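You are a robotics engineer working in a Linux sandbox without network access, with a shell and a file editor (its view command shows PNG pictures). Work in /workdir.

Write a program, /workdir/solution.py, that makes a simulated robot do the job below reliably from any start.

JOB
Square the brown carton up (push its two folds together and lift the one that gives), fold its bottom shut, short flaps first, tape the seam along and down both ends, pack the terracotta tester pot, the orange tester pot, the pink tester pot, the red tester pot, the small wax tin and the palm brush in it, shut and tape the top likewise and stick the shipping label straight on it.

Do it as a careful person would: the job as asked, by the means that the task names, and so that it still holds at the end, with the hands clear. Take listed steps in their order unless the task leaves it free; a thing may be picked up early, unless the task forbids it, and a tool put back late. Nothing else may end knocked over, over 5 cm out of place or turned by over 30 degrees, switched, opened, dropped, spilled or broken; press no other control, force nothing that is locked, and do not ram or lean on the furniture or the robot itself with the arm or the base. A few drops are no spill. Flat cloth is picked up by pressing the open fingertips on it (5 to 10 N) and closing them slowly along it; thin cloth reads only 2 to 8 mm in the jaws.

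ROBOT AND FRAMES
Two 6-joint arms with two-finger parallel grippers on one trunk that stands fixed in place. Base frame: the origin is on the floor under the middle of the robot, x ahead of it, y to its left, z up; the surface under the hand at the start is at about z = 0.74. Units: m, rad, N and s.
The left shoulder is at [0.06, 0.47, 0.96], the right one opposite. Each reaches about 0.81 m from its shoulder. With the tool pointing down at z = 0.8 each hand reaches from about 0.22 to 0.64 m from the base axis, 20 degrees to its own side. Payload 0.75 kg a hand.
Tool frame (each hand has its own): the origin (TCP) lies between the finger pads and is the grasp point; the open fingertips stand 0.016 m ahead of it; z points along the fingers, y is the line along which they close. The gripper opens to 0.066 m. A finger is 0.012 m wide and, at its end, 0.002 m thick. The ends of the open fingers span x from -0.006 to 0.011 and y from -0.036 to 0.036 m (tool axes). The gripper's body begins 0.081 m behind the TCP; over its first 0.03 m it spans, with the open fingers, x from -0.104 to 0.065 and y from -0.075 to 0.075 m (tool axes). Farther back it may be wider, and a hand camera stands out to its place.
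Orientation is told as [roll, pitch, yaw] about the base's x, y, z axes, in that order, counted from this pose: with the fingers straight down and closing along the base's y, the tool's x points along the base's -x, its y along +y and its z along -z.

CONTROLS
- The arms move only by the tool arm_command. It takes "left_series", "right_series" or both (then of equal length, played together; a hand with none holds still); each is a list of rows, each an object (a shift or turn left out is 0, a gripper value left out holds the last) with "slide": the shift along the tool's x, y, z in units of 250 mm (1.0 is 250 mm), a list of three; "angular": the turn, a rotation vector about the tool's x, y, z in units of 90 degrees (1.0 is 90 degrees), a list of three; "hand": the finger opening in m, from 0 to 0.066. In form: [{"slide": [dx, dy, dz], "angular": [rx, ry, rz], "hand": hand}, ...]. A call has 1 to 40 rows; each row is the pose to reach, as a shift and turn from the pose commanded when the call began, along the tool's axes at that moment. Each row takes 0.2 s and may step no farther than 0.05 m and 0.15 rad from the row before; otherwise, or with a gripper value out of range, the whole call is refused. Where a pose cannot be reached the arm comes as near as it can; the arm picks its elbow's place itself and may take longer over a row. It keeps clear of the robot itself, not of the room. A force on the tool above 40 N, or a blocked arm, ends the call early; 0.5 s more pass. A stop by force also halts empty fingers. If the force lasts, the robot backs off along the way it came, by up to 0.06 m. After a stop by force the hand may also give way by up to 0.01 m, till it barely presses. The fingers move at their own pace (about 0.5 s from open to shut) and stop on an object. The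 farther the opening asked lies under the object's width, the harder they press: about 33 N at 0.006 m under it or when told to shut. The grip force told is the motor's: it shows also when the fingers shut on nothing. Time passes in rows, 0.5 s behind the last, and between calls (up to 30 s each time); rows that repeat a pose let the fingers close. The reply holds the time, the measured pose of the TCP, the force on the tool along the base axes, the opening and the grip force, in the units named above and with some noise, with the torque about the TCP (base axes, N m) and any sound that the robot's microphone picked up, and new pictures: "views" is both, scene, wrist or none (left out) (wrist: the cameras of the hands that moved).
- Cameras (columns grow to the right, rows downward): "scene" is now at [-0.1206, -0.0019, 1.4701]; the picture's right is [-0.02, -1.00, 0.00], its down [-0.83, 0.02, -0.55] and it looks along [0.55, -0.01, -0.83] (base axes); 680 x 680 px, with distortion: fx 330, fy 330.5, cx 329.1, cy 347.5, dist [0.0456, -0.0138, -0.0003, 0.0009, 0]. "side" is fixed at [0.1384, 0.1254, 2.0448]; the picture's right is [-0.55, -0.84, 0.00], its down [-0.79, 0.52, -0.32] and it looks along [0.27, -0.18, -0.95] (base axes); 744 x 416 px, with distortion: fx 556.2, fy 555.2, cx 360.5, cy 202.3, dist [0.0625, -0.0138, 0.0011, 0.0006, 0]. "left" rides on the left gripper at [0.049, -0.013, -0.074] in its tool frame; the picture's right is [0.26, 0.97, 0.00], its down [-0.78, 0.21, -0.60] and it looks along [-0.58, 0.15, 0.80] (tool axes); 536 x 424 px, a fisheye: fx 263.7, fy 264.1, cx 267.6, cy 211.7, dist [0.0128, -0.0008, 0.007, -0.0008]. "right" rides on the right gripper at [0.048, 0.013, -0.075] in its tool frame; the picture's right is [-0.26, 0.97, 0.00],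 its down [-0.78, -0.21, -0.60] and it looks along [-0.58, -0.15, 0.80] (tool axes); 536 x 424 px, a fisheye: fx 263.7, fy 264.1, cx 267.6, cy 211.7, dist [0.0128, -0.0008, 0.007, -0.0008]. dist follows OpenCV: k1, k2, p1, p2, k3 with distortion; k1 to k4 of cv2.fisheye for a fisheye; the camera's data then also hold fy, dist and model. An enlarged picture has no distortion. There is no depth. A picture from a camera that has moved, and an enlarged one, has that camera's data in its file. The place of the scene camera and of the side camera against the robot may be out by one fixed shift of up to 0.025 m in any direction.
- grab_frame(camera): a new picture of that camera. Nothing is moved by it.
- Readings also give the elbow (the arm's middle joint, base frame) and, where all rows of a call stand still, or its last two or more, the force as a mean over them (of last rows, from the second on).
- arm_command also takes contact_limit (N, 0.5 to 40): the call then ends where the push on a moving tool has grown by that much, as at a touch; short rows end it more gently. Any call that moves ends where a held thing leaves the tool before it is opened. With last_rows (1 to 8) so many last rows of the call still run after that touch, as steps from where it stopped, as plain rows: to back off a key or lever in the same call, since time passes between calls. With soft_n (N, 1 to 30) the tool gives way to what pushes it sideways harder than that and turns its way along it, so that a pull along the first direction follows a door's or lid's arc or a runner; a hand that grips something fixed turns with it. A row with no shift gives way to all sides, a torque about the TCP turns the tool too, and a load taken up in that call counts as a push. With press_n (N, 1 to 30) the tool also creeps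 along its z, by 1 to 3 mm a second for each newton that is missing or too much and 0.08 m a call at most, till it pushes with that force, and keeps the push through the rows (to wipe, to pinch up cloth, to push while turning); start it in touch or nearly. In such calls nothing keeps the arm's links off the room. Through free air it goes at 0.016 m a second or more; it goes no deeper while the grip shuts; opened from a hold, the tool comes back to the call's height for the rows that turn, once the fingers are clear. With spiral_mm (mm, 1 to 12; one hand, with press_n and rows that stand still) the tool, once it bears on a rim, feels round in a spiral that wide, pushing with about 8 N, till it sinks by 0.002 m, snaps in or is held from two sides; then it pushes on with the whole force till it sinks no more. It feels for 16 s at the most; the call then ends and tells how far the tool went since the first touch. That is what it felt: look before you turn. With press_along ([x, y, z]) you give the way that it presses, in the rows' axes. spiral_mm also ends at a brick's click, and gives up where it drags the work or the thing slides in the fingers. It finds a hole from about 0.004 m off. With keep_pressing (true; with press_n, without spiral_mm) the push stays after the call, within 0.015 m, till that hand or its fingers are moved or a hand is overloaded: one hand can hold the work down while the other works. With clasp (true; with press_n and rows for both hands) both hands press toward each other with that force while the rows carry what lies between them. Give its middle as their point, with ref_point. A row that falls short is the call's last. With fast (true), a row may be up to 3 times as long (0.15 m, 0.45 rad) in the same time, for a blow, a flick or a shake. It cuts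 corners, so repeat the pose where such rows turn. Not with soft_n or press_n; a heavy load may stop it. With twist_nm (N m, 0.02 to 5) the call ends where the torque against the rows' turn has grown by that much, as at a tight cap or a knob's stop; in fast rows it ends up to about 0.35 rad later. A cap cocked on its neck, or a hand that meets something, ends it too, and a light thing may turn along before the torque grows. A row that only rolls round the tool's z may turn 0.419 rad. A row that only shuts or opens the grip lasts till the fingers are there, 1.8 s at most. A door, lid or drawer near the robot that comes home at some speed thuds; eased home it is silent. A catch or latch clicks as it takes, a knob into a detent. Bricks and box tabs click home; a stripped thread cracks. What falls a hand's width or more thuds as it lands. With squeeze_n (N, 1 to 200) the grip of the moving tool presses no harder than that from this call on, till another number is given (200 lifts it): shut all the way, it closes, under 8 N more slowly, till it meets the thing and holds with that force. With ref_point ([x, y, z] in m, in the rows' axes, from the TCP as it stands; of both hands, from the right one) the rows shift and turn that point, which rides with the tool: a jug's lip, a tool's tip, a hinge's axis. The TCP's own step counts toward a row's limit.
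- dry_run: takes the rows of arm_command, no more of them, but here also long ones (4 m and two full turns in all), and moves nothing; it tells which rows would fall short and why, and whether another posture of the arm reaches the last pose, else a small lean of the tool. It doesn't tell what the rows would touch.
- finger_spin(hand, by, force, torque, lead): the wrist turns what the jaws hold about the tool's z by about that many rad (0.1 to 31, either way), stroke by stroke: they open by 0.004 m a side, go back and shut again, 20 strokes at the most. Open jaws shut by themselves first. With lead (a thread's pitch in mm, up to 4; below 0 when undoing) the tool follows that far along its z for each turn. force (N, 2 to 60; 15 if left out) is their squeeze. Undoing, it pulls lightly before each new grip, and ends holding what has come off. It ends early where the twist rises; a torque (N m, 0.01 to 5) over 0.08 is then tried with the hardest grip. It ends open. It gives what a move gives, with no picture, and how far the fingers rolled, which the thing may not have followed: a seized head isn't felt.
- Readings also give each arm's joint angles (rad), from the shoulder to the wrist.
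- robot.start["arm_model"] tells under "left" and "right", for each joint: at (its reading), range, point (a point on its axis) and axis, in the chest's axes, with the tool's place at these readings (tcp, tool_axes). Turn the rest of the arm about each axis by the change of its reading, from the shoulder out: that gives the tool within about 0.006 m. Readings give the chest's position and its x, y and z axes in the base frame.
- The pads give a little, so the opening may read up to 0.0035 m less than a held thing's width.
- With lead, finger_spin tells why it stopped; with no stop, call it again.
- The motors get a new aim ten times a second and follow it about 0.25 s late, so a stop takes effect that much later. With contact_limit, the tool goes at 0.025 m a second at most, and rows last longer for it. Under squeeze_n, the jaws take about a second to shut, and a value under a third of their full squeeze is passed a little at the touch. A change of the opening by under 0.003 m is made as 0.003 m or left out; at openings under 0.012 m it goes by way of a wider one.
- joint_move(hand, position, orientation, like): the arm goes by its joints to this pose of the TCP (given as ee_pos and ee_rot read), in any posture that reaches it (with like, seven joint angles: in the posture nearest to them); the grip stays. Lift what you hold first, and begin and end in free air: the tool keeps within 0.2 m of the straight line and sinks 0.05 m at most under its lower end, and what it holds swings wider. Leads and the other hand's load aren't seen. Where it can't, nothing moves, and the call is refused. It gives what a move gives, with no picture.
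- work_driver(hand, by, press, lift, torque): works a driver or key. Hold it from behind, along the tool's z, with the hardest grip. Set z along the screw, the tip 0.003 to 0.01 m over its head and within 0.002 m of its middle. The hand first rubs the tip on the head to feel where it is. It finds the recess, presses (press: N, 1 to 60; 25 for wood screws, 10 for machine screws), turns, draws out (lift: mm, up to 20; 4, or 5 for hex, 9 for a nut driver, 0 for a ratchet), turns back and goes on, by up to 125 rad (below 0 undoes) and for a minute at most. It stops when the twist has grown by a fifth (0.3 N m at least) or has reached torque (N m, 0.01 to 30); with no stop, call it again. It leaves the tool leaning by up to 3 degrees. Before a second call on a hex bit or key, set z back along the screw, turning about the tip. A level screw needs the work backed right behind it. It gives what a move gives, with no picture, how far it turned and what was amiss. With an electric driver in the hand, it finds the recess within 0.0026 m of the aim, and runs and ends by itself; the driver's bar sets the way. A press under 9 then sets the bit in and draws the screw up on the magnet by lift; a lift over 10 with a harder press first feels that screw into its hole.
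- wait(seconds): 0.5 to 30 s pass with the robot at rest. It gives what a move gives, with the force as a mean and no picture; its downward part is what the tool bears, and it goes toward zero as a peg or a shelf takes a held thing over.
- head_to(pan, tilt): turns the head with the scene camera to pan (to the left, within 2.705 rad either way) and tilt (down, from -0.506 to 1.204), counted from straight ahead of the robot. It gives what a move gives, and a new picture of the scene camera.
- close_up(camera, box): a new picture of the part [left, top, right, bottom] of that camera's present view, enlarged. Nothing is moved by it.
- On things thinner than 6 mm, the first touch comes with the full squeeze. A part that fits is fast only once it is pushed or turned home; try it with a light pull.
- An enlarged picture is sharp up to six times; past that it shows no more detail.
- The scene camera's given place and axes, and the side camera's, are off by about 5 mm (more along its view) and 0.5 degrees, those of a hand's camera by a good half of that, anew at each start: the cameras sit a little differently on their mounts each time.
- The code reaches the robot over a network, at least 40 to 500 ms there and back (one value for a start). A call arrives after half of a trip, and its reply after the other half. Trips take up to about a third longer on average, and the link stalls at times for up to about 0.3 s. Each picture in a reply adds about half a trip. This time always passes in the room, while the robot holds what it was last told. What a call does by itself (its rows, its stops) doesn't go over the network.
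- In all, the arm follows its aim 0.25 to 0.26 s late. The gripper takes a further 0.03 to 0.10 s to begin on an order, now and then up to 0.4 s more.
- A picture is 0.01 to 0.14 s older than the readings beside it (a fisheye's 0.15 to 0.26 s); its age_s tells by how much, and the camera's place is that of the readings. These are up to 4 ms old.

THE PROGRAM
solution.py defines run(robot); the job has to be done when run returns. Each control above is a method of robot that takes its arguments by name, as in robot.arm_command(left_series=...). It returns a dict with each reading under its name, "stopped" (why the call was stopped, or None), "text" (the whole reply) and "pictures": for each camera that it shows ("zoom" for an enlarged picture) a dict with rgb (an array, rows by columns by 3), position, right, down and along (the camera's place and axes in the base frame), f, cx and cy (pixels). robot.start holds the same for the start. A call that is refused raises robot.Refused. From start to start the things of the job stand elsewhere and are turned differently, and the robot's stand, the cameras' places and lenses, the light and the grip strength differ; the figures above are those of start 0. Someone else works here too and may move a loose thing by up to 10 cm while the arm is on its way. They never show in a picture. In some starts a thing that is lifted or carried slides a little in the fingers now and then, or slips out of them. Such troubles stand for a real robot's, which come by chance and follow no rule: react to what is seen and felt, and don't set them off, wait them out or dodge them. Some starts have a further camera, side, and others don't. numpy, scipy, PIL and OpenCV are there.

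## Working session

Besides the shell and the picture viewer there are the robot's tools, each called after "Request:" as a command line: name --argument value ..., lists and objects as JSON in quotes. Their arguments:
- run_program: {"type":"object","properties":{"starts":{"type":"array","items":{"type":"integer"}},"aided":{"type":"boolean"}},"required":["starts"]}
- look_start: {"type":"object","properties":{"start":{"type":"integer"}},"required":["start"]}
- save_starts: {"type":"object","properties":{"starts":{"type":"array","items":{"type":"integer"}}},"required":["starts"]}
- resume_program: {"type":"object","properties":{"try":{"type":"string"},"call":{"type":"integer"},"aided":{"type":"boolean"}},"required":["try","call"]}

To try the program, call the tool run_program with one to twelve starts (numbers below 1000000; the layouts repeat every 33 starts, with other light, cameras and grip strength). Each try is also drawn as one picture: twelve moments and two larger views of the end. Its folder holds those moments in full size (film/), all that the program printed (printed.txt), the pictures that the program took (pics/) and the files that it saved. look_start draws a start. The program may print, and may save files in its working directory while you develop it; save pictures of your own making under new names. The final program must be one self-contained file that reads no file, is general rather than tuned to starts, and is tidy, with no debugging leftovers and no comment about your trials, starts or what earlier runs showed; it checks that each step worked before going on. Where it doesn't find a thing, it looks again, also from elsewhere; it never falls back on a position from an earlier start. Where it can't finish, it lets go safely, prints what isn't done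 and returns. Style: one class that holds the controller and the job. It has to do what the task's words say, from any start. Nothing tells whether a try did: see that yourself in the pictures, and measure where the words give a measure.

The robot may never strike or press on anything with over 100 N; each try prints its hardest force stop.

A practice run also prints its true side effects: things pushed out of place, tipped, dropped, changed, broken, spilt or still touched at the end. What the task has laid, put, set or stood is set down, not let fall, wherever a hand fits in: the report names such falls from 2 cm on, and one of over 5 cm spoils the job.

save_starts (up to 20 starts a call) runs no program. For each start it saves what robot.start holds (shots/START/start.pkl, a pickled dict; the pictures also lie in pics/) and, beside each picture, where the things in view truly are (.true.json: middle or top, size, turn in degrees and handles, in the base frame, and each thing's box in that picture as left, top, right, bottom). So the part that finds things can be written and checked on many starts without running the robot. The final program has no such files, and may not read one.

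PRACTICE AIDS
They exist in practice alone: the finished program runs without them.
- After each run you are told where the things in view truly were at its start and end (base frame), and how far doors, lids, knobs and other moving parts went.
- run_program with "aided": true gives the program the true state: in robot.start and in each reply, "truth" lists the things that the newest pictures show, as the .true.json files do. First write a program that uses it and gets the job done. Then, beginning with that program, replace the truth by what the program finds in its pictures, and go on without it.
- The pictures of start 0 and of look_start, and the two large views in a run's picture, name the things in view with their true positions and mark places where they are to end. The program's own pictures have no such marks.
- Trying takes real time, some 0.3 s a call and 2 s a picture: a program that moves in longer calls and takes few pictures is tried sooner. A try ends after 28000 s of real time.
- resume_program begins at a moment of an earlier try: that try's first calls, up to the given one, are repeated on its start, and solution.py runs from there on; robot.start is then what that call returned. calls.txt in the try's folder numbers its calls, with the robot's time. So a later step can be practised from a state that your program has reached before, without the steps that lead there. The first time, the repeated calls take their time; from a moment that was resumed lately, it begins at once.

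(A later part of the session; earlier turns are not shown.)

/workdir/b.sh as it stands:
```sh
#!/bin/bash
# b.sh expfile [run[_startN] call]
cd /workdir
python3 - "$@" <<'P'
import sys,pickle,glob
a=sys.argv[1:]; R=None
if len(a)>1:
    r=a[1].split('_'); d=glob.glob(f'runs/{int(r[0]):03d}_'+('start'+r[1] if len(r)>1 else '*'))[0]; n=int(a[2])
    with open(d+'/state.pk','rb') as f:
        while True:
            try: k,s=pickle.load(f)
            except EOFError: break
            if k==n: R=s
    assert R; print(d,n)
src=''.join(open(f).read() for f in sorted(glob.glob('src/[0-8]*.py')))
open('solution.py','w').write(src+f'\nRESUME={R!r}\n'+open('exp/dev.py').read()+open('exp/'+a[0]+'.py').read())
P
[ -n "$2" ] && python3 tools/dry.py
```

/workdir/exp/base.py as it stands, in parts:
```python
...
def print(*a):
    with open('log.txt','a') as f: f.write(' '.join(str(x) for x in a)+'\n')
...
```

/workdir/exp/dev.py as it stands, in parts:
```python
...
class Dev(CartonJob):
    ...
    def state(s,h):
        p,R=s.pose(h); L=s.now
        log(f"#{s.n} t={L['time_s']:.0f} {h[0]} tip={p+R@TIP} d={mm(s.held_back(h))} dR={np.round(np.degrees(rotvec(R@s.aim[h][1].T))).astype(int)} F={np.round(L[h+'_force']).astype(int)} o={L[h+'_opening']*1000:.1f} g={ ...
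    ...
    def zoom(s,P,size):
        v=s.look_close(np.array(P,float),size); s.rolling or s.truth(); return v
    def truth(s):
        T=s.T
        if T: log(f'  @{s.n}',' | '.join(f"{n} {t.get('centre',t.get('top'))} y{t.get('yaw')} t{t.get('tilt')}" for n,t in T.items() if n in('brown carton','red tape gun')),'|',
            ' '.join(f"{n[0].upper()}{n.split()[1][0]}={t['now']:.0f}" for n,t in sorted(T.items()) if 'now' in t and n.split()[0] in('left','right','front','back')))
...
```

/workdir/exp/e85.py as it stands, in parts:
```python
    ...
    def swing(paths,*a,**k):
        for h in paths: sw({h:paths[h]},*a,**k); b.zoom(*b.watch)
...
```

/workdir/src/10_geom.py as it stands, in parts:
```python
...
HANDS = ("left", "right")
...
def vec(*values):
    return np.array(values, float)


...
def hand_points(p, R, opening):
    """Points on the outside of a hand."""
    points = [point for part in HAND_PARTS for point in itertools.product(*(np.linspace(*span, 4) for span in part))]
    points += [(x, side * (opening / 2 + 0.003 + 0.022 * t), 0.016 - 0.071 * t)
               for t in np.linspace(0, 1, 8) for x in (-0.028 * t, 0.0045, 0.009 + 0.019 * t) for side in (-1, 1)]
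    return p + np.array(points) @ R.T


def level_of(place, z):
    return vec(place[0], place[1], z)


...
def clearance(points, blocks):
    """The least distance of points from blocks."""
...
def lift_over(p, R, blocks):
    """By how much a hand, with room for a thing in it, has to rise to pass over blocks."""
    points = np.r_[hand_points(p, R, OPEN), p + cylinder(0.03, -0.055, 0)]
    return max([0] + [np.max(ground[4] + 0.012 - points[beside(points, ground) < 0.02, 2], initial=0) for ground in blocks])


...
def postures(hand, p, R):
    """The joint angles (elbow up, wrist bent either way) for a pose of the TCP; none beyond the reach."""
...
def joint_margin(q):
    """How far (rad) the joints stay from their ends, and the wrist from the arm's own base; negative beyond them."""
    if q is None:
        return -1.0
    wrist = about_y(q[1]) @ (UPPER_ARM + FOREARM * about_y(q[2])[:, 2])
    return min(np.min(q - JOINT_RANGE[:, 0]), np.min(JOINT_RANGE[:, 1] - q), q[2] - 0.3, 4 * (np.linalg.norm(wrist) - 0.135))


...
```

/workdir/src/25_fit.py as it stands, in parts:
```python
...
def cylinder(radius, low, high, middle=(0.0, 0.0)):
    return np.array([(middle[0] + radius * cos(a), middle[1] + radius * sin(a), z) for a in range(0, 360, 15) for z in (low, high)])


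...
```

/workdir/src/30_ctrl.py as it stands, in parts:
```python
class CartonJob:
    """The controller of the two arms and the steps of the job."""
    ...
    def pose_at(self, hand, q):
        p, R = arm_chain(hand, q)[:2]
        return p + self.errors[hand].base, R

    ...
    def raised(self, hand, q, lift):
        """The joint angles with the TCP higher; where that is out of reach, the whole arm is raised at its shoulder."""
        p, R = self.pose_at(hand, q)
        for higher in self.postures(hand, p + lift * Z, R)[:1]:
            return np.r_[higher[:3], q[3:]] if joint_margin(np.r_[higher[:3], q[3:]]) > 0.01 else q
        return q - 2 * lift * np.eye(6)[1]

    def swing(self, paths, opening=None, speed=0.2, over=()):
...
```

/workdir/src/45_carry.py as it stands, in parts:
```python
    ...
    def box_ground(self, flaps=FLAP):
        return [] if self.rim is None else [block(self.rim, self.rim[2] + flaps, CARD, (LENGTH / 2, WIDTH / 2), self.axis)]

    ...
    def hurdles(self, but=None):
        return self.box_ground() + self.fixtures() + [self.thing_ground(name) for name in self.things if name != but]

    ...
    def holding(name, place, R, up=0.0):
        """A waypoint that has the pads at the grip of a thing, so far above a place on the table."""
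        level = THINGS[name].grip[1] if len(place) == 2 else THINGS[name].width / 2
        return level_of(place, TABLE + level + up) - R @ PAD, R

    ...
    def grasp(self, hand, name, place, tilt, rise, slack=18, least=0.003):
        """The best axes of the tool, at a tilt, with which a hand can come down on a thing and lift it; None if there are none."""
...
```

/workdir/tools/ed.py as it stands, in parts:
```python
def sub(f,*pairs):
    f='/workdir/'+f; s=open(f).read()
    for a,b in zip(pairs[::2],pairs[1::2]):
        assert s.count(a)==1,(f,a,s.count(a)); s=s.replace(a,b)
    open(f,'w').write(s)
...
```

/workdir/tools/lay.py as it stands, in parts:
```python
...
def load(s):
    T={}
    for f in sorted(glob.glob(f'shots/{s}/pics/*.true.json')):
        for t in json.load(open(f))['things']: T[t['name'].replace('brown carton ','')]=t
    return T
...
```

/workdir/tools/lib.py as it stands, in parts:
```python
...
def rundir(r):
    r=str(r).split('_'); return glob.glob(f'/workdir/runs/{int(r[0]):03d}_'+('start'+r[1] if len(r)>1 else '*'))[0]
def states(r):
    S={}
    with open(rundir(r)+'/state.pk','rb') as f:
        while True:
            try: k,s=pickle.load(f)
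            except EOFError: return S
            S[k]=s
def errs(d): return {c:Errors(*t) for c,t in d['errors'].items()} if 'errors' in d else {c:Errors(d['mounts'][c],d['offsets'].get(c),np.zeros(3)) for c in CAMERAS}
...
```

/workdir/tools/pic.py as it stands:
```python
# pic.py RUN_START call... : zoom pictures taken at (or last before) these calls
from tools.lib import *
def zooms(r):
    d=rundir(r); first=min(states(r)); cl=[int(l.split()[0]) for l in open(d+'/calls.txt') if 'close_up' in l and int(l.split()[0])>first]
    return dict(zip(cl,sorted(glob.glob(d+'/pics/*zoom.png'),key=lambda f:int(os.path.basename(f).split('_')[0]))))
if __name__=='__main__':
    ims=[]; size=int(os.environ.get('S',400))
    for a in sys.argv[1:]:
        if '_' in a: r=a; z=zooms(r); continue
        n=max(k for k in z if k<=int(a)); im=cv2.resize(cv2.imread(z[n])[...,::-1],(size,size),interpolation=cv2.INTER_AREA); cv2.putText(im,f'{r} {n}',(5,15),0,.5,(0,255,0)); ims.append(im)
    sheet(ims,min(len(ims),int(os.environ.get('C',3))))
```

```bash
cd /workdir && cat > exp/e93.py <<'E'
def script(b):
    name='terracotta pot'; place=np.array([.330,.030])
    R=b.grasp('left',name,place,54,.09,3)
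    pl=b.play
    def play(rows,**o):
        r=rows['left']
        for k in range(0,len(r),4):
            pl({'left':r[k:k+4]},**o); b.state('left'); b.zoom(vec(.4,-.05,.85),.5)
    b.play=play
    b.swing({'left':[b.holding(name,place,R,.035),b.holding(name,place,R,0)]},speed=.15,over=b.hurdles())
    del b.play
E
./b.sh e93 139_22 344 | tail -3
```

```text
runs/139_start22 344
DRY t=18 ok
```

Request:
resume_program --try "139_start22" --call 344 --aided true

```text
start 22: the program ran to its end; ended at 774 s after 25 calls; force stops 0; side effects: kit terracotta is still touched; picture: runs/140_start22/film.png
truly, at the start (base frame, m): brown carton middle [0.48, -0.005, 0.742], turned -90.0 degrees; terracotta tester pot middle [0.656, 0.117, 0.766], turned 44.0 degrees; brown carton inside top [0.435, -0.005, 0.823], turned -90.0 degrees; orange tester pot middle [0.316, 0.181, 0.766], turned 121.0 degrees; pink tester pot middle [0.449, 0.139, 0.766], turned -119.0 degrees; red tester pot middle [0.467, 0.268, 0.766], turned -69.0 degrees; small wax tin middle [0.548, 0.328, 0.754], turned -126.0 degrees; palm brush middle [0.35, 0.31, 0.771], turned 65.0 degrees; shipping label middle [0.64, 0.225, 0.815], turned -90.0 degrees; brown carton left bottom flap middle [0.393, 0.025, 0.748], turned to 0.0 degrees (shut 90.0, open 0.0); brown carton front bottom flap middle [0.389, -0.005, 0.742], turned to 0.0 degrees (shut 90.0, open 0.0); brown carton left wall middle [0.48, 0.025, 0.748], turned to 2.0 degrees (shut 90.0, open 0.0); brown carton back bottom flap middle [0.389, -0.165, 0.751], turned to 0.0 degrees (shut 90.0, open 0.0); brown carton back wall middle [0.48, -0.165, 0.751], turned to 178.0 degrees (shut 90.0, open 0.0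); brown carton left top flap middle [0.567, 0.025, 0.748], turned to 0.0 degrees (shut 90.0, open 0.0); brown carton front top flap middle [0.571, -0.005, 0.742], turned to 0.0 degrees (shut 90.0, open 0.0)
truly, at the end (base frame, m): brown carton middle [0.491, -0.186, 0.792], turned -66.0 degrees; terracotta tester pot middle [0.334, 0.025, 0.799], turned -15.0 degrees; orange tester pot middle [0.316, 0.181, 0.766], turned 121.0 degrees; pink tester pot middle [0.408, 0.169, 0.766], turned -119.0 degrees; red tester pot middle [0.467, 0.268, 0.766], turned -69.0 degrees; small wax tin middle [0.548, 0.328, 0.754], turned -126.0 degrees; palm brush middle [0.35, 0.31, 0.771], turned 65.0 degrees; shipping label middle [0.64, 0.225, 0.815], turned -90.0 degrees; brown carton left wall middle [0.372, -0.12, 0.792], turned to 88.2 degrees (shut 90.0, open 0.0); brown carton left top flap middle [0.372, -0.12, 0.88], turned to -0.1 degrees (shut 90.0, open 0.0); brown carton left bottom flap middle [0.389, -0.156, 0.746], turned to 89.9 degrees (shut 90.0, open 0.0); spindle middle [0.415, -0.665, 0.808], turned -90.0 degrees; brown carton front top flap middle [0.491, -0.187, 0.884], turned to 0.2 degrees (shut 90.0, open 0.0); brown carton front bottom flap middle [0.454, -0.203, 0.742], turned to 90.2 degrees (shut 90.0, open 0.0); brown carton back bottom flap middle [0.381, -0.241, 0.742], turned to 90.2 degrees (shut 90.0, open 0.0); brown carton back wall middle [0.343, -0.257, 0.792], turned to 91.8 degrees (shut 90.0, open 0.0)
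truly, parts that move: brown carton left bottom flap turns from 90 (shut) to 0 (open) degrees: 0 at the start, 0 to 103.3 on the way, 89.9 at the end; brown carton front bottom flap turns from 90 (shut) to 0 (open) degrees: 0 at the start, -0.3 to 90.3 on the way, 90.2 at the end; brown carton left wall turns from 90 (shut) to 0 (open) degrees: 2 at the start, 2 to 135 on the way, 88.2 at the end; brown carton back bottom flap turns from 90 (shut) to 0 (open) degrees: 0 at the start, 0 to 90.3 on the way, 90.2 at the end; brown carton back wall turns from 90 (shut) to 0 (open) degrees: 178 at the start, 45 to 178 on the way, 91.8 at the end; brown carton left top flap turns from 90 (shut) to 0 (open) degrees: 0 at the start, -0.1 to 0.4 on the way, -0.1 at the end; brown carton front top flap turns from 90 (shut) to 0 (open) degrees: 0 at the start, -3 to 1.2 on the way, 0.2 at the end; brown carton back top flap turns from 90 (shut) to 0 (open) degrees: 0 at the start, 0 to 4.5 on the way, 1.2 at the end
```

```bash
cd /workdir && cut -c1-170 runs/140_start22/log.txt | tail -30; cat > tmp/q.py <<'E'
import pickle
with open('runs/140_start22/truth.pk','rb') as f:
    while True:
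        try: n,T=pickle.load(f)
        except EOFError: break
        t=T.get('brown carton',{}); print(n,t.get('centre'),t.get('yaw'),T.get('terracotta tester pot',{}).get('centre'))
E
./py tmp/q.py
```

```text
#345 t=754 l tip=[0.651 0.089 0.866] d=[-2 -1 -4] dR=[0 0 0] F=[ 12 -13  -5] o=43.8 g=19
  @346 brown carton [0.467, -0.147, 0.792] y-59.0 t90 | Bt=1 Ft=0 Rt=0
#347 t=756 l tip=[0.595 0.045 0.816] d=[-1  0 -2] dR=[0 0 0] F=[  9 -11  -5] o=43.8 g=19
  @348 brown carton [0.467, -0.147, 0.792] y-59.0 t90 | Fb=90 Ft=0 Lt=0 Lw=88
#349 t=758 l tip=[ 0.538 -0.004  0.837] d=[-1  0 -5] dR=[1 0 0] F=[ 10 -10  -4] o=43.8 g=19
  @350 brown carton [0.467, -0.147, 0.792] y-59.0 t90 | Fb=90 Ft=0 Lb=90 Lt=0 Lw=88
#351 t=759 l tip=[ 0.52  -0.034  0.908] d=[ 1  1 -3] dR=[0 0 0] F=[  8 -11  -4] o=43.8 g=19
  @352 brown carton [0.467, -0.147, 0.792] y-59.0 t90 | Fb=90 Ft=0 Lb=90 Lt=0 Lw=88 Rt=0
#353 t=761 l tip=[ 0.511 -0.062  1.001] d=[ 3  0 -2] dR=[0 0 0] F=[ 1 -3 -5] o=43.8 g=19
  @354 brown carton [0.467, -0.147, 0.792] y-59.0 t90 | Bt=1 Fb=90 Ft=0 Lt=0 Lw=88 Rt=0
#355 t=763 l tip=[ 0.47  -0.084  1.058] d=[ 0 -1 -3] dR=[0 0 0] F=[  8 -12   0] o=43.8 g=19
  @356 brown carton [0.467, -0.147, 0.792] y-59.0 t90 | Bt=1 Ft=0 Lt=0 Lw=88 Rt=0
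#357 t=765 l tip=[ 0.421 -0.081  1.066] d=[ 0  0 -3] dR=[0 0 0] F=[ 7 -8 -1] o=43.8 g=19
  @358 brown carton [0.467, -0.147, 0.792] y-59.0 t90 | Bt=1 Ft=0 Lt=0 Lw=88 Rt=0
#359 t=766 l tip=[ 0.382 -0.069  1.041] d=[ 1  0 -2] dR=[0 0 0] F=[1 0 2] o=43.8 g=19
  @360 brown carton [0.467, -0.147, 0.792] y-59.0 t90 | Bt=1 Ft=0 Lt=0 Lw=88 Rt=0
#361 t=768 l tip=[ 0.37  -0.058  0.926] d=[-1  0 -1] dR=[0 0 0] F=[ 0 -1  1] o=43.9 g=20
  @362 brown carton [0.491, -0.186, 0.792] y-66.0 t90 | Bt=1 Bw=92 Fb=90 Ft=0 Lb=90 Lt=-0 Lw=88
#363 t=770 l tip=[ 0.35  -0.027  0.818] d=[1 1 0] dR=[0 0 0] F=[1 0 2] o=43.9 g=19
  @364 brown carton [0.491, -0.186, 0.792] y-66.0 t90 | Bb=90 Bw=92 Fb=90 Ft=0 Lb=90 Lt=-0 Lw=88
#365 t=771 l tip=[0.339 0.012 0.813] d=[ 1  0 -2] dR=[0 0 0] F=[ 4 -5 -7] o=43.9 g=19
  @366 brown carton [0.491, -0.186, 0.792] y-66.0 t90 | Bb=90 Fb=90 Ft=0 Lb=90 Lt=-0 Lw=88
#367 t=773 l tip=[0.335 0.026 0.812] d=[ 1  1 -1] dR=[0 0 0] F=[ 4 -5 -5] o=43.9 g=19
  @368 brown carton [0.491, -0.186, 0.792] y-66.0 t90 | Bb=90 Fb=90 Ft=0 Lb=90 Lt=-0 Lw=88
end #369 t=774 real=29
346 [0.467, -0.147, 0.792] -59.0 [0.645, 0.088, 0.852]
348 [0.467, -0.147, 0.792] -59.0 [0.586, 0.046, 0.803]
350 [0.467, -0.147, 0.792] -59.0 [0.53, -0.003, 0.824]
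352 [0.467, -0.147, 0.792] -59.0 [0.512, -0.033, 0.895]
354 [0.467, -0.147, 0.792] -59.0 [0.505, -0.063, 0.988]
356 [0.467, -0.147, 0.792] -59.0 [0.464, -0.087, 1.044]
358 [0.467, -0.147, 0.792] -59.0 [0.417, -0.083, 1.051]
360 [0.467, -0.147, 0.792] -59.0 [0.377, -0.074, 1.026]
362 [0.491, -0.186, 0.792] -66.0 [0.368, -0.062, 0.912]
364 [0.491, -0.186, 0.792] -66.0 [0.347, -0.028, 0.805]
366 [0.491, -0.186, 0.792] -66.0 [0.338, 0.011, 0.799]
368 [0.491, -0.186, 0.792] -66.0 [0.335, 0.025, 0.799]
```

```bash
cd /workdir && cat > tmp/q.py <<'E'
import sys
sys.path.insert(0,'tools')
from lib import *
def new(self, hand, q, lift):
    p, R = self.pose_at(hand, q)
    goal, higher = p + lift * Z, q - 2 * lift * np.eye(6)[1]
    for _ in range(3):
        for posture in self.postures(hand, goal, R)[:1]:
            higher = np.r_[posture[:3], q[3:]]
        goal = goal - level_of(self.pose_at(hand, higher)[0] - p, 0)
    return higher if joint_margin(higher) > 0.01 else q
def run(b,hand,start,end,over,raised):
    steps = np.linspace(start, end, int(np.abs(end - start).max() / 0.08) + 2)
    poses = [b.pose_at(hand, q) for q in steps]
    sunk = np.linspace(poses[0][0][2], poses[-1][0][2], len(steps)) - [p[2] for p, _ in poses]
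    lifts = np.maximum(sunk, maximum_filter1d([lift_over(*pose, over) for pose in poses], 3))
    st=[start]+[raised(b,hand,q,l) for q,l in zip(steps,lifts)]+[end]
    m=1
    for a,c in zip(st,st[1:]):
        for q in np.linspace(a,c,int(np.abs(a-c).max()/.03)+2):
            P,RR=b.pose_at(hand,q); m=min(m,clearance(np.r_[hand_points(P,RR,.05),P+cylinder(.025,-.03,.02)],b.box_ground()))
    return m,lifts.max()
for r in ('139_22','139_0','139_7','139_8','139_11','139_15','139_17','139_18','139_19','128_1','128_2','128_3','128_5','128_6','128_9','128_10','128_12','128_13'):
    S=states(r); kinds=[l.split()[-1] for l in open(rundir(r)+'/calls.txt')]
    calls={int(l.split()[0]):l.split()[3] for l in open(rundir(r)+'/calls.txt')}
    out=[]
    for n in sorted(S):
        if calls.get(n+1)!='joint_move': continue
        e=pickle.loads(S[n])
        if e['rim'] is None or abs(e['rim'][2]-.843)>.003 or len(e['packed'])==6: continue
        for back in (1,):
            d=pickle.loads(S[n-back])
            for hand in HANDS:
                if np.abs(d['q'][hand]-e['q'][hand]).max()>.3 and d['carried']:
                    b=CartonJob.__new__(CartonJob); b.__dict__.update(d); b.errors=errs(d)
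                    o,l=run(b,hand,d['q'][hand],e['q'][hand],b.hurdles(),CartonJob.raised)
                    if l>.03:
                        w,_=run(b,hand,d['q'][hand],e['q'][hand],b.hurdles(),new)
                        out.append(f'{n}{hand[0]} L{l*1000:.0f} {o*1000:.0f}>{w*1000:.0f}')
    print(r,' | '.join(out))
S=states('139_22'); d=pickle.loads(S[344]); e=pickle.loads(S[346]); b=CartonJob.__new__(CartonJob); b.__dict__.update(d); b.errors=errs(d)
print([run(b,'left',d['q']['left'],e['q']['left'],b.hurdles(),f) for f in (CartonJob.raised,new)])
E
timeout 500 ./py tmp/q.py
```

```text
139_22 346l L133 3>16 | 640l L78 21>21
139_0 616l L44 37>37 | 692l L55 35>37
139_7 
139_8 633r L127 25>17
139_11 349l L33 38>38 | 534r L94 21>18 | 672l L62 31>31
139_15 275l L33 35>35 | 572l L67 17>18 | 605r L32 18>18
139_17 368l L33 37>37
139_18 313l L33 35>36 | 389l L31 36>36 | 604l L79 18>17
139_19 573l L78 18>19
128_1 527l L55 20>22 | 664r L111 20>14
128_2 460l L42 37>37 | 701l L78 28>45
128_3 531r L109 20>16 | 701l L71 18>25
128_5 431r L94 25>17 | 573l L78 23>24
128_6 366l L55 34>34 | 583l L78 27>27 | 650l L63 26>26
128_9 342l L119 0>20 | 600l L65 21>21 | 667l L62 23>23
128_10 614r L96 21>14 | 682r L33 18>18
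128_12 391l L34 34>35 | 468l L32 37>37 | 685l L43 20>22
128_13 767l L71 17>24 | 839l L95 -6>8 | 910r L37 18>18
[(np.float64(-0.0022998814599075874), np.float64(0.20220326703812563)), (np.float64(0.02166849373935356), np.float64(0.20220326703812563))]
```

```bash
cd /workdir && python3 - <<'E'
import sys; sys.path.insert(0,'tools')
from ed import sub
sub('src/30_ctrl.py','''        """The joint angles with the TCP higher; where that is out of reach, the whole arm is raised at its shoulder."""
        p, R = self.pose_at(hand, q)
        for higher in self.postures(hand, p + lift * Z, R)[:1]:
            return np.r_[higher[:3], q[3:]] if joint_margin(np.r_[higher[:3], q[3:]]) > 0.01 else q
        return q - 2 * lift * np.eye(6)[1]
''','''        """The arm's joints changed so that the TCP is straight above; where that is out of reach, raised at the shoulder."""
        p, R = self.pose_at(hand, q)
        goal, higher = p + lift * Z, q - 2 * lift * np.eye(6)[1]
        for _ in range(3):
            for posture in self.postures(hand, goal, R)[:1]:
                higher = np.r_[posture[:3], q[3:]]
            goal = goal - level_of(self.pose_at(hand, higher)[0] - p, 0)
        return higher if joint_margin(higher) > 0.01 else q
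''')
E
grep -n "" runs/139_start16/log.txt | sed -n '/#682 t/,$p' | cut -c1-200; ls runs/139_start16/pics | tail -8; grep -n "def find_gun" -A22 src/40_look.py; grep -n "def gun_pose" -A6 src/*.py; grep -n "^GUN_" src/*.py; grep -n "def leaning" -A8 src/10_geom.py; grep -n "def reaching" -A8 src/10_geom.py
```

```text
137:#682 t=1243 real=1153 > take_gun
138:  #685 gun [ 0.497 -0.53  14.783] 
139:  #690 confirm [2 1] q 0.67 err [ 5 -1]
140:   #694 ['stopped in row 5 (right hand): the held thing left the tool; the commanded pose is now the measured one']
141:#694 !! take_gun: stopped in row 5 (right hand): the held thing left the tool; the commanded pose is now the measured one
142:#694 t=1263 real=1186 > let_go right
143:#698 t=1270 real=1194 > take_gun
144:  #701 gun [ 0.502 -0.524 15.59 ] 
145:  #706 confirm [2 1] q 0.68 err [ 5 -1]
146:#711 t=1291 real=1228 > start_strip
147:  hold q 0.88 38.5 [-2 -4 -2]
148:  #716 [165  14   2] true [164  12   4] ax [-4 -2] lean 52 rot [0 0 0] F [ 8  5 -9] box 1 o21.8 rip rip snap
149:#730 t=1330 real=1292 > finish_strip
150:   #740 heard ['snap']
151:  leans [-74, -72, -72, -70, -68]
152:#759 t=1388 real=1376 > let_go right
153:#763 t=1399 real=1387 > put_gun_back
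154:  taped 0.0 0.1134
155:  taped 0.0 top
156:  taped 0.0 -0.1134
157:  #791 box [ 0.305 -0.054  0.843] -59.4 q 27/22 68/27 68/26 83/27 77/81 skew 0.1 (50, 60) 90 False 
158:  @791 brown carton [0.371, -0.011, 0.792] y-59.0 t90 | red tape gun [0.533, -0.506, 0.769] y17.0 t0 | Lw=89 Rt=88 Rw=89
159:#796 t=1472 real=1441 > hold_seam
160:  #804 box [ 0.31  -0.048  0.843] -64.2 q 86/43 skew -5.5 (90, 90) 90 False err -1 11 0 -5.4 n4
161:  @804 brown carton [0.371, -0.011, 0.792] y-59.0 t90 | Bt=90 Bw=91 Ft=90 Lb=90 Lt=90 Lw=89 Rt=90
162:#804 t=1493 real=1471 > take_gun
163:  #807 gun [ 0.504 -0.534 17.352] 
164:  #812 confirm [2 1] q 0.67 err [ 6 -1]
165:#817 t=1514 real=1505 > start_strip
166:   #818 ['stopped in row 9 (right hand): the held thing left the tool; the commanded pose is now the measured one']
167:#818 !! start_strip: stopped in row 9 (right hand): the held thing left the tool; the commanded pose is now the measured one
168:#818 t=1517 real=1509 > let_go right
169:#822 t=1524 real=1518 > take_gun
170:  #825 gun [  0.619  -0.65  139.671] 
171:#825 !! take_gun: the right hand can't reach [ 0.622 -0.652  0.907]
172:#825 t=1524 real=1527 > let_go right
173:#829 t=1532 real=1532 > take_gun
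174:  #832 gun [  0.619  -0.65  139.141] 
175:#832 !! take_gun: the right hand can't reach [ 0.622 -0.653  0.907]
176:#832 t=1532 real=1541 > let_go right
177:#836 t=1539 real=1547 > take_gun
178:  #839 gun [  0.619  -0.65  139.166] 
179:#839 !! take_gun: the right hand can't reach [ 0.622 -0.653  0.907]
180:#839 t=1539 real=1556 > let_go left
181:#843 t=1551 real=1562 > let_go right
182:end #847 t=1555 real=1564
891_zoom.json
891_zoom.png
896_zoom.json
896_zoom.png
897_zoom.json
897_zoom.png
898_zoom.json
898_zoom.png
140:    def find_gun(self):
141-        self.gun = self.find_fixture("tape gun", "right", GUN_LEVEL, lambda x: gun_parts(*gun_pose(x)), range(-180, 180, 10), 0.42)
142-
143-    def find_label(self):
144-        self.label = self.find_fixture("label", "left", LABEL_LEVEL, feeder_parts, range(-80, 91, 10), 0.26, 0.55)
145-
146-    def spot_thing(self, tops, name, missing):
147-        """Notes a thing like the named one that shows in top views, standing or lying, and strikes it off the missing ones."""
148-        def model(place):
149-            return thing_parts(name, place, tops[0]["view"]["p"])
150-
151-        may_lie = self.upset and THINGS[name].height > THINGS[name].width
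152-        place, top = self.seek(tops, model, [()] + list(range(0, 360, 30)) * may_lie, 0.14)
153-        if place is not None:
154-            if name in PAINTS:
155-                paint = np.median(top["tones"][painted(top, model(place))["paint"] * top["seen"]["paint"] > 0], axis=0)
156-                name = min(set(missing) & set(PAINTS), key=lambda name: np.linalg.norm(paint[1:] - PAINTS[name]))
157-            missing.remove(name)
158-            self.things[name] = place
159-
160-    def find_things(self):
161-        """Finds the things that are still to be packed; one that the box hides is taken to be where it was last seen."""
162-        missing = [name for name in THINGS if name not in self.packed]
src/25_fit.py:67:def gun_pose(place):
src/25_fit.py-68-    """The roller's middle and the axes of the gun that lies with the middle of its grip and its heading as given."""
src/25_fit.py-69-    G = turn(Z, place[2])
src/25_fit.py-70-    return level_of(place, GUN_LEVEL) - G @ (GUN_GRIP * (1, 1, 0)), G
src/25_fit.py-71-
src/25_fit.py-72-
src/25_fit.py-73-def arm_parts(hand, q, opening):
src/10_geom.py:77:GUN_LEVEL, ROLLER = 0.768, 0.012
src/10_geom.py:78:GUN_ROLL, GUN_GRIP = np.array([[-0.106, 0.06, 0.0], [-0.181, 0.0345, -0.017]])
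src/10_geom.py:79:GUN_HELD = np.array([34.0, 0.003, -0.0035, -0.004])
140:def leaning(toward, tilt, roll=0.0):
141-    """Tool axes that lean by tilt toward a bearing; unrolled, the hand's camera is on the lower side."""
142-    return frame(slant(heading(toward), tilt), heading(toward + 90)) @ turn(Z, roll)
143-
144-
145-def tipped(point, R, opening=None, push=None):
146-    """A waypoint that puts the middle between the fingertips at a point."""
147-    return point - R @ TIP, R, opening, push
148-
150:def reaching(hand, point, tilt, opening=None, push=None, roll=0.0):
151-    """A waypoint for the fingertips with the hand leaning in its arm's plane, so that the forearm need not roll."""
152-    return tipped(point, leaning(bearing(point - SHOULDER[hand]), tilt, roll), opening, push)
153-
154-
155-def looking(point, toward, tilt, distance):
156-    """A waypoint from which the hand's camera sees a point past the fingertips, along a slanting line."""
157-    R = leaning(toward, tilt - 15)
158-    return point - distance * slant(heading(toward), tilt) - R @ HAND_CAMERA, R
```

View /workdir/runs/139_start16/film.png

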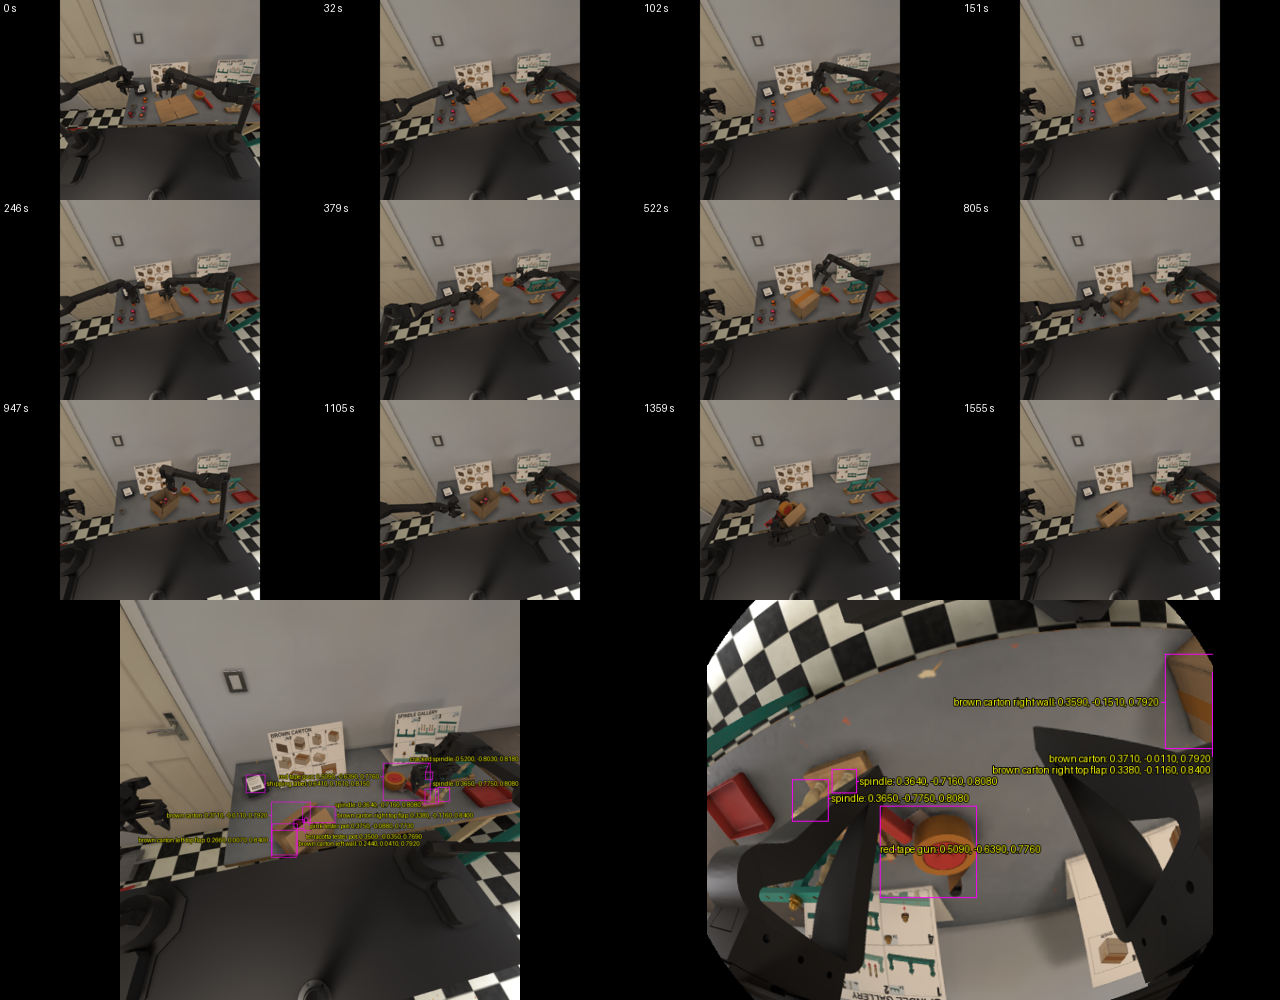

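```bash
cd /workdir && S=460 C=3 ./py tools/pic.py 139_16 807 837 838 839 2>&1 | tail -3; grep -n "def gun_parts" -A16 src/25_fit.py; grep -n "def find_fixture" -A22 src/40_look.py; grep -n "def seek" -A16 src/40_look.py; grep -h "left the tool" runs/1[0-3]*/log.txt | grep '!!' | cut -c1-70 | sed 's/^#[0-9]* //' | sort | uniq -c | sort -rn | head -30
```

```text
50:def gun_parts(roller, G):
51-    run = np.array([(x, y, z) for x, y in ((-0.057, 0.082), (-0.011, -0.005)) for z in (-0.024, 0.024)])
52-    return placed([(cuboid((-0.294, -0.169), (0.0245, 0.0445), (-0.016, 0.016)), "red"),
53-                   (np.r_[cylinder(ROLLER, -0.026, 0.026), cuboid((-0.0145,), (0.0245,), (-0.026, 0.026))], "any"), (run, "tape"),
54-                   (cylinder(ROLLER, -0.024, 0.024), "tape"), (cylinder(ROLLER, 0.026, 0.026), "black"),
55-                   (cylinder(0.054, -0.024, 0.024, GUN_ROLL), "tape"), (cylinder(0.038, 0.024, 0.024, GUN_ROLL), "red")], roller, G)
56-
57-
58-def label_parts(middle, yaw):
59-    return placed([(cuboid(*(np.outer(LABEL, (-0.5, 0.5))), (0,)), "paper")], middle, turn(Z, yaw))
60-
61-
62-def feeder_parts(place):
63-    middle = level_of(place, LABEL_LEVEL)
64-    return placed([(cuboid(*FEEDER), "dark")], middle, turn(Z, place[2])) + label_parts(middle, place[2])
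65-
66-
133:    def find_fixture(self, name, hand, level, *sought):
134-        for tops in self.searches(level, hand):
135-            found = self.seek(tops, *sought)[0]
136-            if found is not None:
137-                return found
138-        raise RuntimeError(f"the {name} is not to be seen")
139-
140-    def find_gun(self):
141-        self.gun = self.find_fixture("tape gun", "right", GUN_LEVEL, lambda x: gun_parts(*gun_pose(x)), range(-180, 180, 10), 0.42)
142-
143-    def find_label(self):
144-        self.label = self.find_fixture("label", "left", LABEL_LEVEL, feeder_parts, range(-80, 91, 10), 0.26, 0.55)
145-
146-    def spot_thing(self, tops, name, missing):
147-        """Notes a thing like the named one that shows in top views, standing or lying, and strikes it off the missing ones."""
148-        def model(place):
149-            return thing_parts(name, place, tops[0]["view"]["p"])
150-
151-        may_lie = self.upset and THINGS[name].height > THINGS[name].width
152-        place, top = self.seek(tops, model, [()] + list(range(0, 360, 30)) * may_lie, 0.14)
153-        if place is not None:
154-            if name in PAINTS:
155-                paint = np.median(top["tones"][painted(top, model(place))["paint"] * top["seen"]["paint"] > 0], axis=0)
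109:    def seek(self, tops, model, others, size, least=0.45):
110-        """Looks closely at the likeliest places of a model on the table till it fits at one, which is struck off. Gives the fit and its view."""
111-        def likeliest(top):
112-            return search(top, model, [np.r_[top["grid"].mean(axis=(0, 1))[:2], other] for other in others], True)
113-
114-        def without(top, place):
115-            free = sum(painted(top, model(place)).values()) == 0
116-            return dict(top, seen={colour: seen * free for colour, seen in top["seen"].items()})
117-
118-        view, left = tops[0]["view"], tops
119-        for _ in range(4):
120-            score, guess = max(map(likeliest, left), key=lambda entry: entry[0])
121-            if score + 0.1 < least:
122-                break
123-            middle = level_of(guess, tops[0]["grid"][0, 0, 2])
124-            source = (view, self.box) if view["camera"] in HANDS else (self.look_close(middle, max(1.2 * size, 0.3)), self.hiding())
125-            close = top_view(source[0], middle, size, size / 300, source[1])
      2 !! take_gun: stopped in row 9 (right hand): the held thing left t
      1 !! take_gun: stopped in row 7 (right hand): the held thing left t
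      1 !! take_gun: stopped in row 5 (right hand): the held thing left t
      1 !! start_strip: stopped in row 9 (right hand): the held thing lef
      1 !! put_gun_back: stopped in row 7 (right hand): the held thing le
      1 !! put_gun_back: stopped in row 6 (right hand): the held thing le
      1 !! put_gun_back: stopped in row 14 (right hand): the held thing l
      1 !! pick: stopped in row 8 (right hand): the held thing left the t
      1 !! pick: stopped in row 6 (right hand): the held thing left the t
      1 !! pick: stopped in row 5 (right hand): the held thing left the t
      1 !! pick: stopped in row 2 (right hand): the held thing left the t
      1 !! pick: stopped in row 2 (left hand): the held thing left the to
      1 !! pick: stopped in row 1 (left hand): the held thing left the to
      1 !! let_go: stopped in row 6 (right hand): the held thing left the
      1 !! let_go: stopped in row 14 (right hand): the held thing left th
```

View /workdir/tmp/m.png

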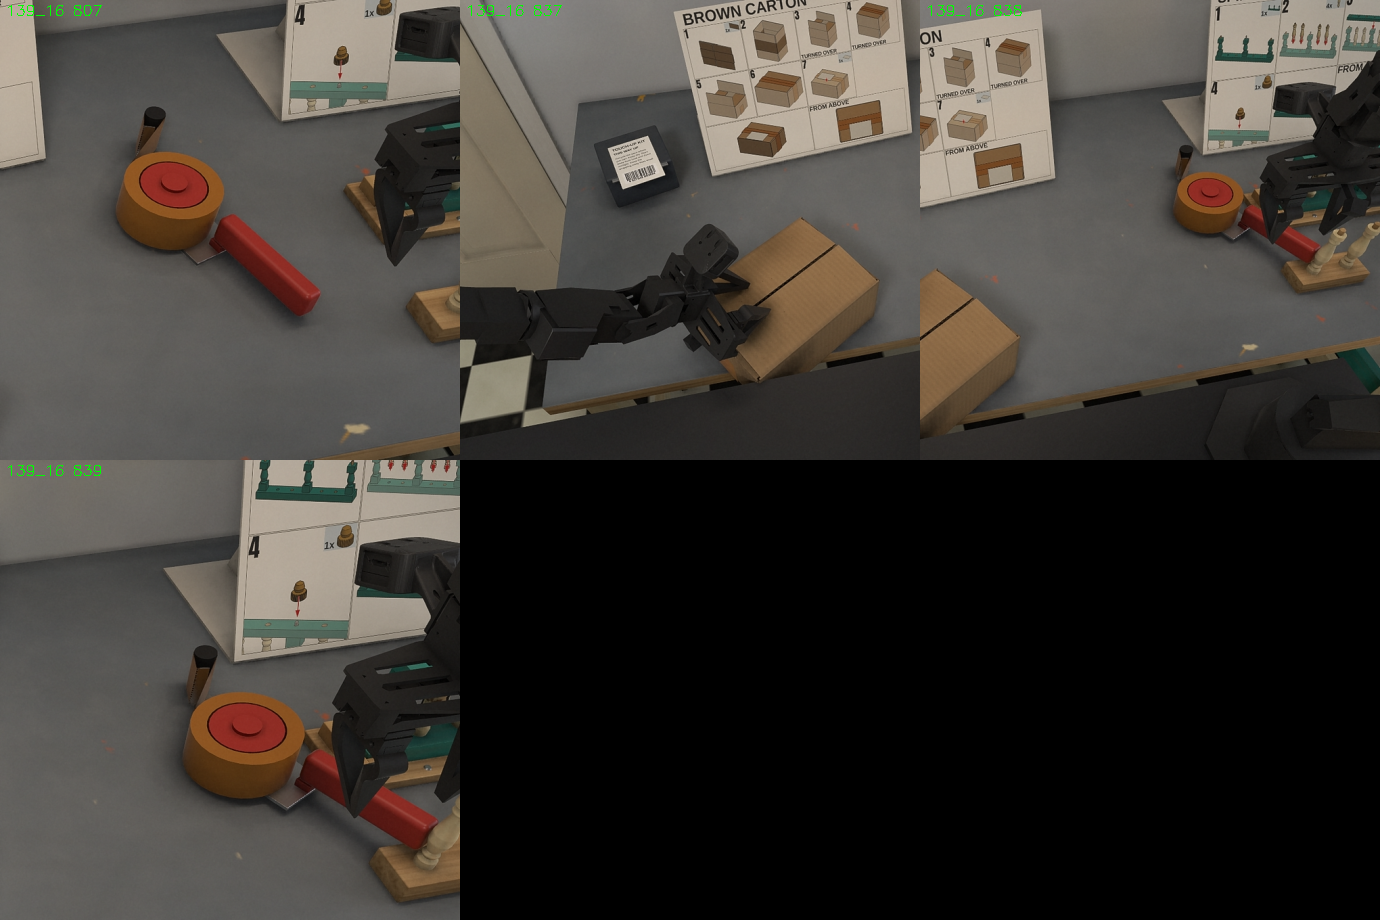

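```bash
cd /workdir && sed -n '1,22p;78,137p' src/40_look.py; grep -n "^def fit" -A30 src/25_fit.py;  grep -n "^def agreement" -A16 src/25_fit.py; grep -n "^def painted" -A16 src/25_fit.py
```

```text
    # ------------------------------------------------------------------ looking

    def view_of(self, camera, picture):
        view = dict(picture, camera=camera, q=self.joints(camera) if camera in HANDS else None, table=self.tables.get(camera))
        return set_place(view, self.errors)

    def look(self, camera):
        return self.view_of(camera, self.call("grab_frame", camera=camera)["pictures"][camera])

    def look_close(self, point, size):
        """An enlarged scene picture, about size wide at the point."""
        lens = set_place(self.lens, self.errors)
        middle, half = project(lens, point), lens["f"] * size / 2 / ((point - lens["p"]) @ lens["R"][:, 2])
        box = np.clip(np.r_[middle - half, middle + half], 0, lens["rgb"].shape[0]).astype(int)
        return self.view_of("scene", self.call("close_up", camera="scene", box=box.tolist())["pictures"]["zoom"])

    def turn_head(self, pan, tilt):
        self.lens = self.view_of("scene", self.call("head_to", pan=pan, tilt=tilt)["pictures"]["scene"])
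        self.lens["table"] = self.tables.setdefault("scene", table_colour(self.lens))
        return self.lens


    def find_flat(self):
        for size in (0.62, 1.3):
            view = self.look_close(level_of(self.flat, TABLE), size)
            place = find_flat(view, self.arms())
            if place is not None:
                self.flat = place
                return view
        raise RuntimeError("the flat carton is not to be seen")

    def check_flat(self):
        before = self.flat
        self.find_flat()
        if np.abs((self.flat - before) * (1, 1, 0.003)).max() > 0.004:
            raise RuntimeError("the flat carton was moved")

    def table_views(self, z):
        """Top views, at a level, of the table's left and right parts."""
        return [top_view(self.look_close(middle, 0.8), middle, 0.7, 0.002, self.hiding()) for middle in (vec(0.5, 0.08, z), vec(0.5, -0.5, z))]

    def searches(self, z, *hands):
        """Top views of the table: first the scene camera's, then one by one those from the hands' cameras."""
        yield self.table_views(z)
        for hand, place in LOOKOUTS:
            if hand in hands:
                middle = level_of(place, z)
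                self.swing({hand: [looking(middle, bearing(middle - SHOULDER[hand]), 25, 0.33)]}, OPEN, over=self.hurdles())
                view = self.look(hand)
                self.park(hand, over=self.hurdles())
                yield [top_view(view, middle, 0.5, 0.002, self.box)]

    def seek(self, tops, model, others, size, least=0.45):
        """Looks closely at the likeliest places of a model on the table till it fits at one, which is struck off. Gives the fit and its view."""
        def likeliest(top):
            return search(top, model, [np.r_[top["grid"].mean(axis=(0, 1))[:2], other] for other in others], True)

        def without(top, place):
            free = sum(painted(top, model(place)).values()) == 0
            return dict(top, seen={colour: seen * free for colour, seen in top["seen"].items()})

        view, left = tops[0]["view"], tops
        for _ in range(4):
            score, guess = max(map(likeliest, left), key=lambda entry: entry[0])
            if score + 0.1 < least:
                break
            middle = level_of(guess, tops[0]["grid"][0, 0, 2])
            source = (view, self.box) if view["camera"] in HANDS else (self.look_close(middle, max(1.2 * size, 0.3)), self.hiding())
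            close = top_view(source[0], middle, size, size / 300, source[1])
            found, quality = fit([close], model, guess, (0.01, 0.01, 1.8 / size)[:len(guess)])
            if quality > least:
                tops[:] = [without(top, found) for top in tops]
                return found, close
            left = [without(top, guess) for top in left]
        return None, None

    def find_fixture(self, name, hand, level, *sought):
        for tops in self.searches(level, hand):
            found = self.seek(tops, *sought)[0]
            if found is not None:
                return found
166:def fit(tops, model, guess, spread, blurs=(8, 6, 4, 4, 3, 2, 2)):
167-    """Refines a model's parameters on top views, from coarse to fine; spread is how far each may be off."""
168-    colours = sorted({colour for _, colour in model(guess)} & set(COLOURS))
169-
170-    def flatten(pictures, blur):
171-        return np.concatenate([cv2.GaussianBlur(cv2.resize(picture[colour] * top["known"], None, fx=1 / blur, fy=1 / blur,
172-                                                           interpolation=cv2.INTER_AREA), (0, 0), 0.8).ravel()
173-                               for top, picture in zip(tops, pictures) for colour in colours])
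174-
175-    def drawn(x, blur):
176-        parts = model(guess + x * spread)
177-        return flatten([painted(top, parts) for top in tops], blur)
178-
179-    x, spread = np.zeros(len(guess)), np.array(spread)
180-    for blur in blurs:
181-        slopes = np.array([drawn(x + d, blur) - drawn(x - d, blur) for d in 0.1 * np.eye(len(x))]) / 0.2
182-        miss = drawn(x, blur) - flatten([top["seen"] for top in tops], blur)
183-        x -= np.linalg.solve(slopes @ slopes.T + np.eye(len(x)), slopes @ miss + x)
184-    return guess + x * spread, np.mean([agreement(top, model(guess + x * spread)) for top in tops])
185-
186-
187-def find_flat(view, hidden):
188-    """The flat carton's middle and the heading from its low fold to its raised one; None if it isn't in view."""
189-    middle = vec(0.5, -0.2, TABLE + 0.01)
190-    score, place = search(top_view(view, middle, 1.2, 0.005, hidden), flat_parts, [vec(*middle[:2], yaw) for yaw in range(-180, 0, 5)])
191-    place, quality = fit([top_view(view, level_of(place, middle[2]), 0.52, 0.0013, hidden)], flat_parts, place, (0.02, 0.02, 8))
192-    axes, along, across = turn(Z, place[2]), np.arange(-0.05, 0.0501, 0.001), np.r_[-0.12:-0.06:0.005, 0.06:0.12:0.005]
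193-    strips = level_of(place, TABLE + FLAT_TOP) + along[:, None, None] * axes[:, 0] + across[None, :, None] * axes[:, 1]
194-    light = np.nan_to_num(sample(smooth(view), project(view, strips))).sum(axis=-1).mean(axis=1)
195-    slots = cv2.blur(light[None], (25, 1))[0] - cv2.blur(light[None], (5, 1))[0]
196-    place[2] += 180 * (slots[along > 0.02].max() > slots[along < -0.02].max())
130:def agreement(top, parts):
131-    """How well the visible part of a model agrees with a top view: 1 at best, 0 where nothing stands out."""
132-    return sum(np.sum(top["seen"][colour] * weight) for colour, weight in weighted(top, parts, top["known"]).items())
133-
134-
135-def unevenness(top, points):
136-    """How much the lightness varies among those of the points that show: little on a wall, much in an opening."""
137-    light = sample(np.where(top["known"], top["tones"][..., 0], np.nan).astype(np.float32), project(top, points))
138-    return 1 - np.divide(*np.nanpercentile(light, (10, 90))) if np.isfinite(light).any() else 0.0
139-
140-
141-def shape_doubt(top, shape, middle, R):
142-    """What the shading of a long wall and of the upper end says against a shape of the box; its outline doesn't tell."""
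143-    wall = level_grid(-0.09, 0.09, -0.04, 0.04, WIDTH / 2 * (1 if shape.lying else -1), 0.008)[..., [0, 2, 1]]
144-    end = level_grid(-0.09, 0.09, -0.065, 0.065, HEIGHT / 2 + FLAP * (shape.upper == UNFOLDED), 0.008)
145-    wall, end = (unevenness(top, middle + points @ R.T) for points in (wall, end))
146-    return max(wall - 0.15, 0) + max({UNFOLDED: 0.35 - end, SHUT: end - 0.15}.get(shape.upper, 0), 0)
104:def painted(top, parts):
105-    """For each colour of a model, the mask of where it shows in a top view."""
106-    colours = sorted({colour for _, colour in parts})
107-    labels = np.zeros(top["known"].shape, np.uint8)
108-    for points, colour in parts:
109-        below = np.c_[points[:, :2], np.minimum(points[:, 2], top["p"][2] - 0.01)]
110-        outline = cv2.convexHull(np.clip(16 * project(top, below), -3e5, 3e5).astype(np.int32))
111-        cv2.fillConvexPoly(labels, outline, colours.index(colour) + 1, shift=4)
112-    return {colour: (labels == k + 1).astype(np.float32) for k, colour in enumerate(colours)}
113-
114-
115-def widened(top, mask):
116-    return cv2.dilate(mask, np.ones((2 * int(0.012 / top["step"]) + 1,) * 2))
117-
118-
119-def weighted(top, parts, known=1.0):
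120-    """For each telling colour of a model, weights that set where it should show against a band round that."""
```

```bash
cd /workdir && grep -n "^LOOKOUTS" -A2 src/*.py; cat tools/pic.py | head -20; cat > tmp/q.py <<'E'
import sys,re
sys.path.insert(0,'tools')
from lib import *
def picof(r,n):
    calls=[l.split() for l in open(rundir(r)+'/calls.txt')]
    t=[float(c[1]) for c in calls if int(c[0])==n][0]
    best=min(glob.glob(rundir(r)+'/pics/*zoom.json'),key=lambda f:abs(json.load(open(f)).get('time_s',-9)-t))
    return best[:-5]
print(json.load(open(glob.glob(rundir('139_16')+'/pics/*zoom.json')[0])).keys())
E
./py tmp/q.py
```

```text
src/10_geom.py:40:LOOKOUTS = [("right", (0.56, -0.15)), ("left", (0.45, 0.08)), ("right", (0.5, -0.55)), ("left", (0.56, 0.2))]
src/10_geom.py-41-
src/10_geom.py-42-# The table and the carton.
# pic.py RUN_START call... : zoom pictures taken at (or last before) these calls
from tools.lib import *
def zooms(r):
    d=rundir(r); first=min(states(r)); cl=[int(l.split()[0]) for l in open(d+'/calls.txt') if 'close_up' in l and int(l.split()[0])>first]
    return dict(zip(cl,sorted(glob.glob(d+'/pics/*zoom.png'),key=lambda f:int(os.path.basename(f).split('_')[0]))))
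if __name__=='__main__':
    ims=[]; size=int(os.environ.get('S',400))
    for a in sys.argv[1:]:
        if '_' in a: r=a; z=zooms(r); continue
        n=max(k for k in z if k<=int(a)); im=cv2.resize(cv2.imread(z[n])[...,::-1],(size,size),interpolation=cv2.INTER_AREA); cv2.putText(im,f'{r} {n}',(5,15),0,.5,(0,255,0)); ims.append(im)
    sheet(ims,min(len(ims),int(os.environ.get('C',3))))
dict_keys(['position', 'right', 'down', 'along', 'f', 'cx', 'cy', 'age_s'])
```

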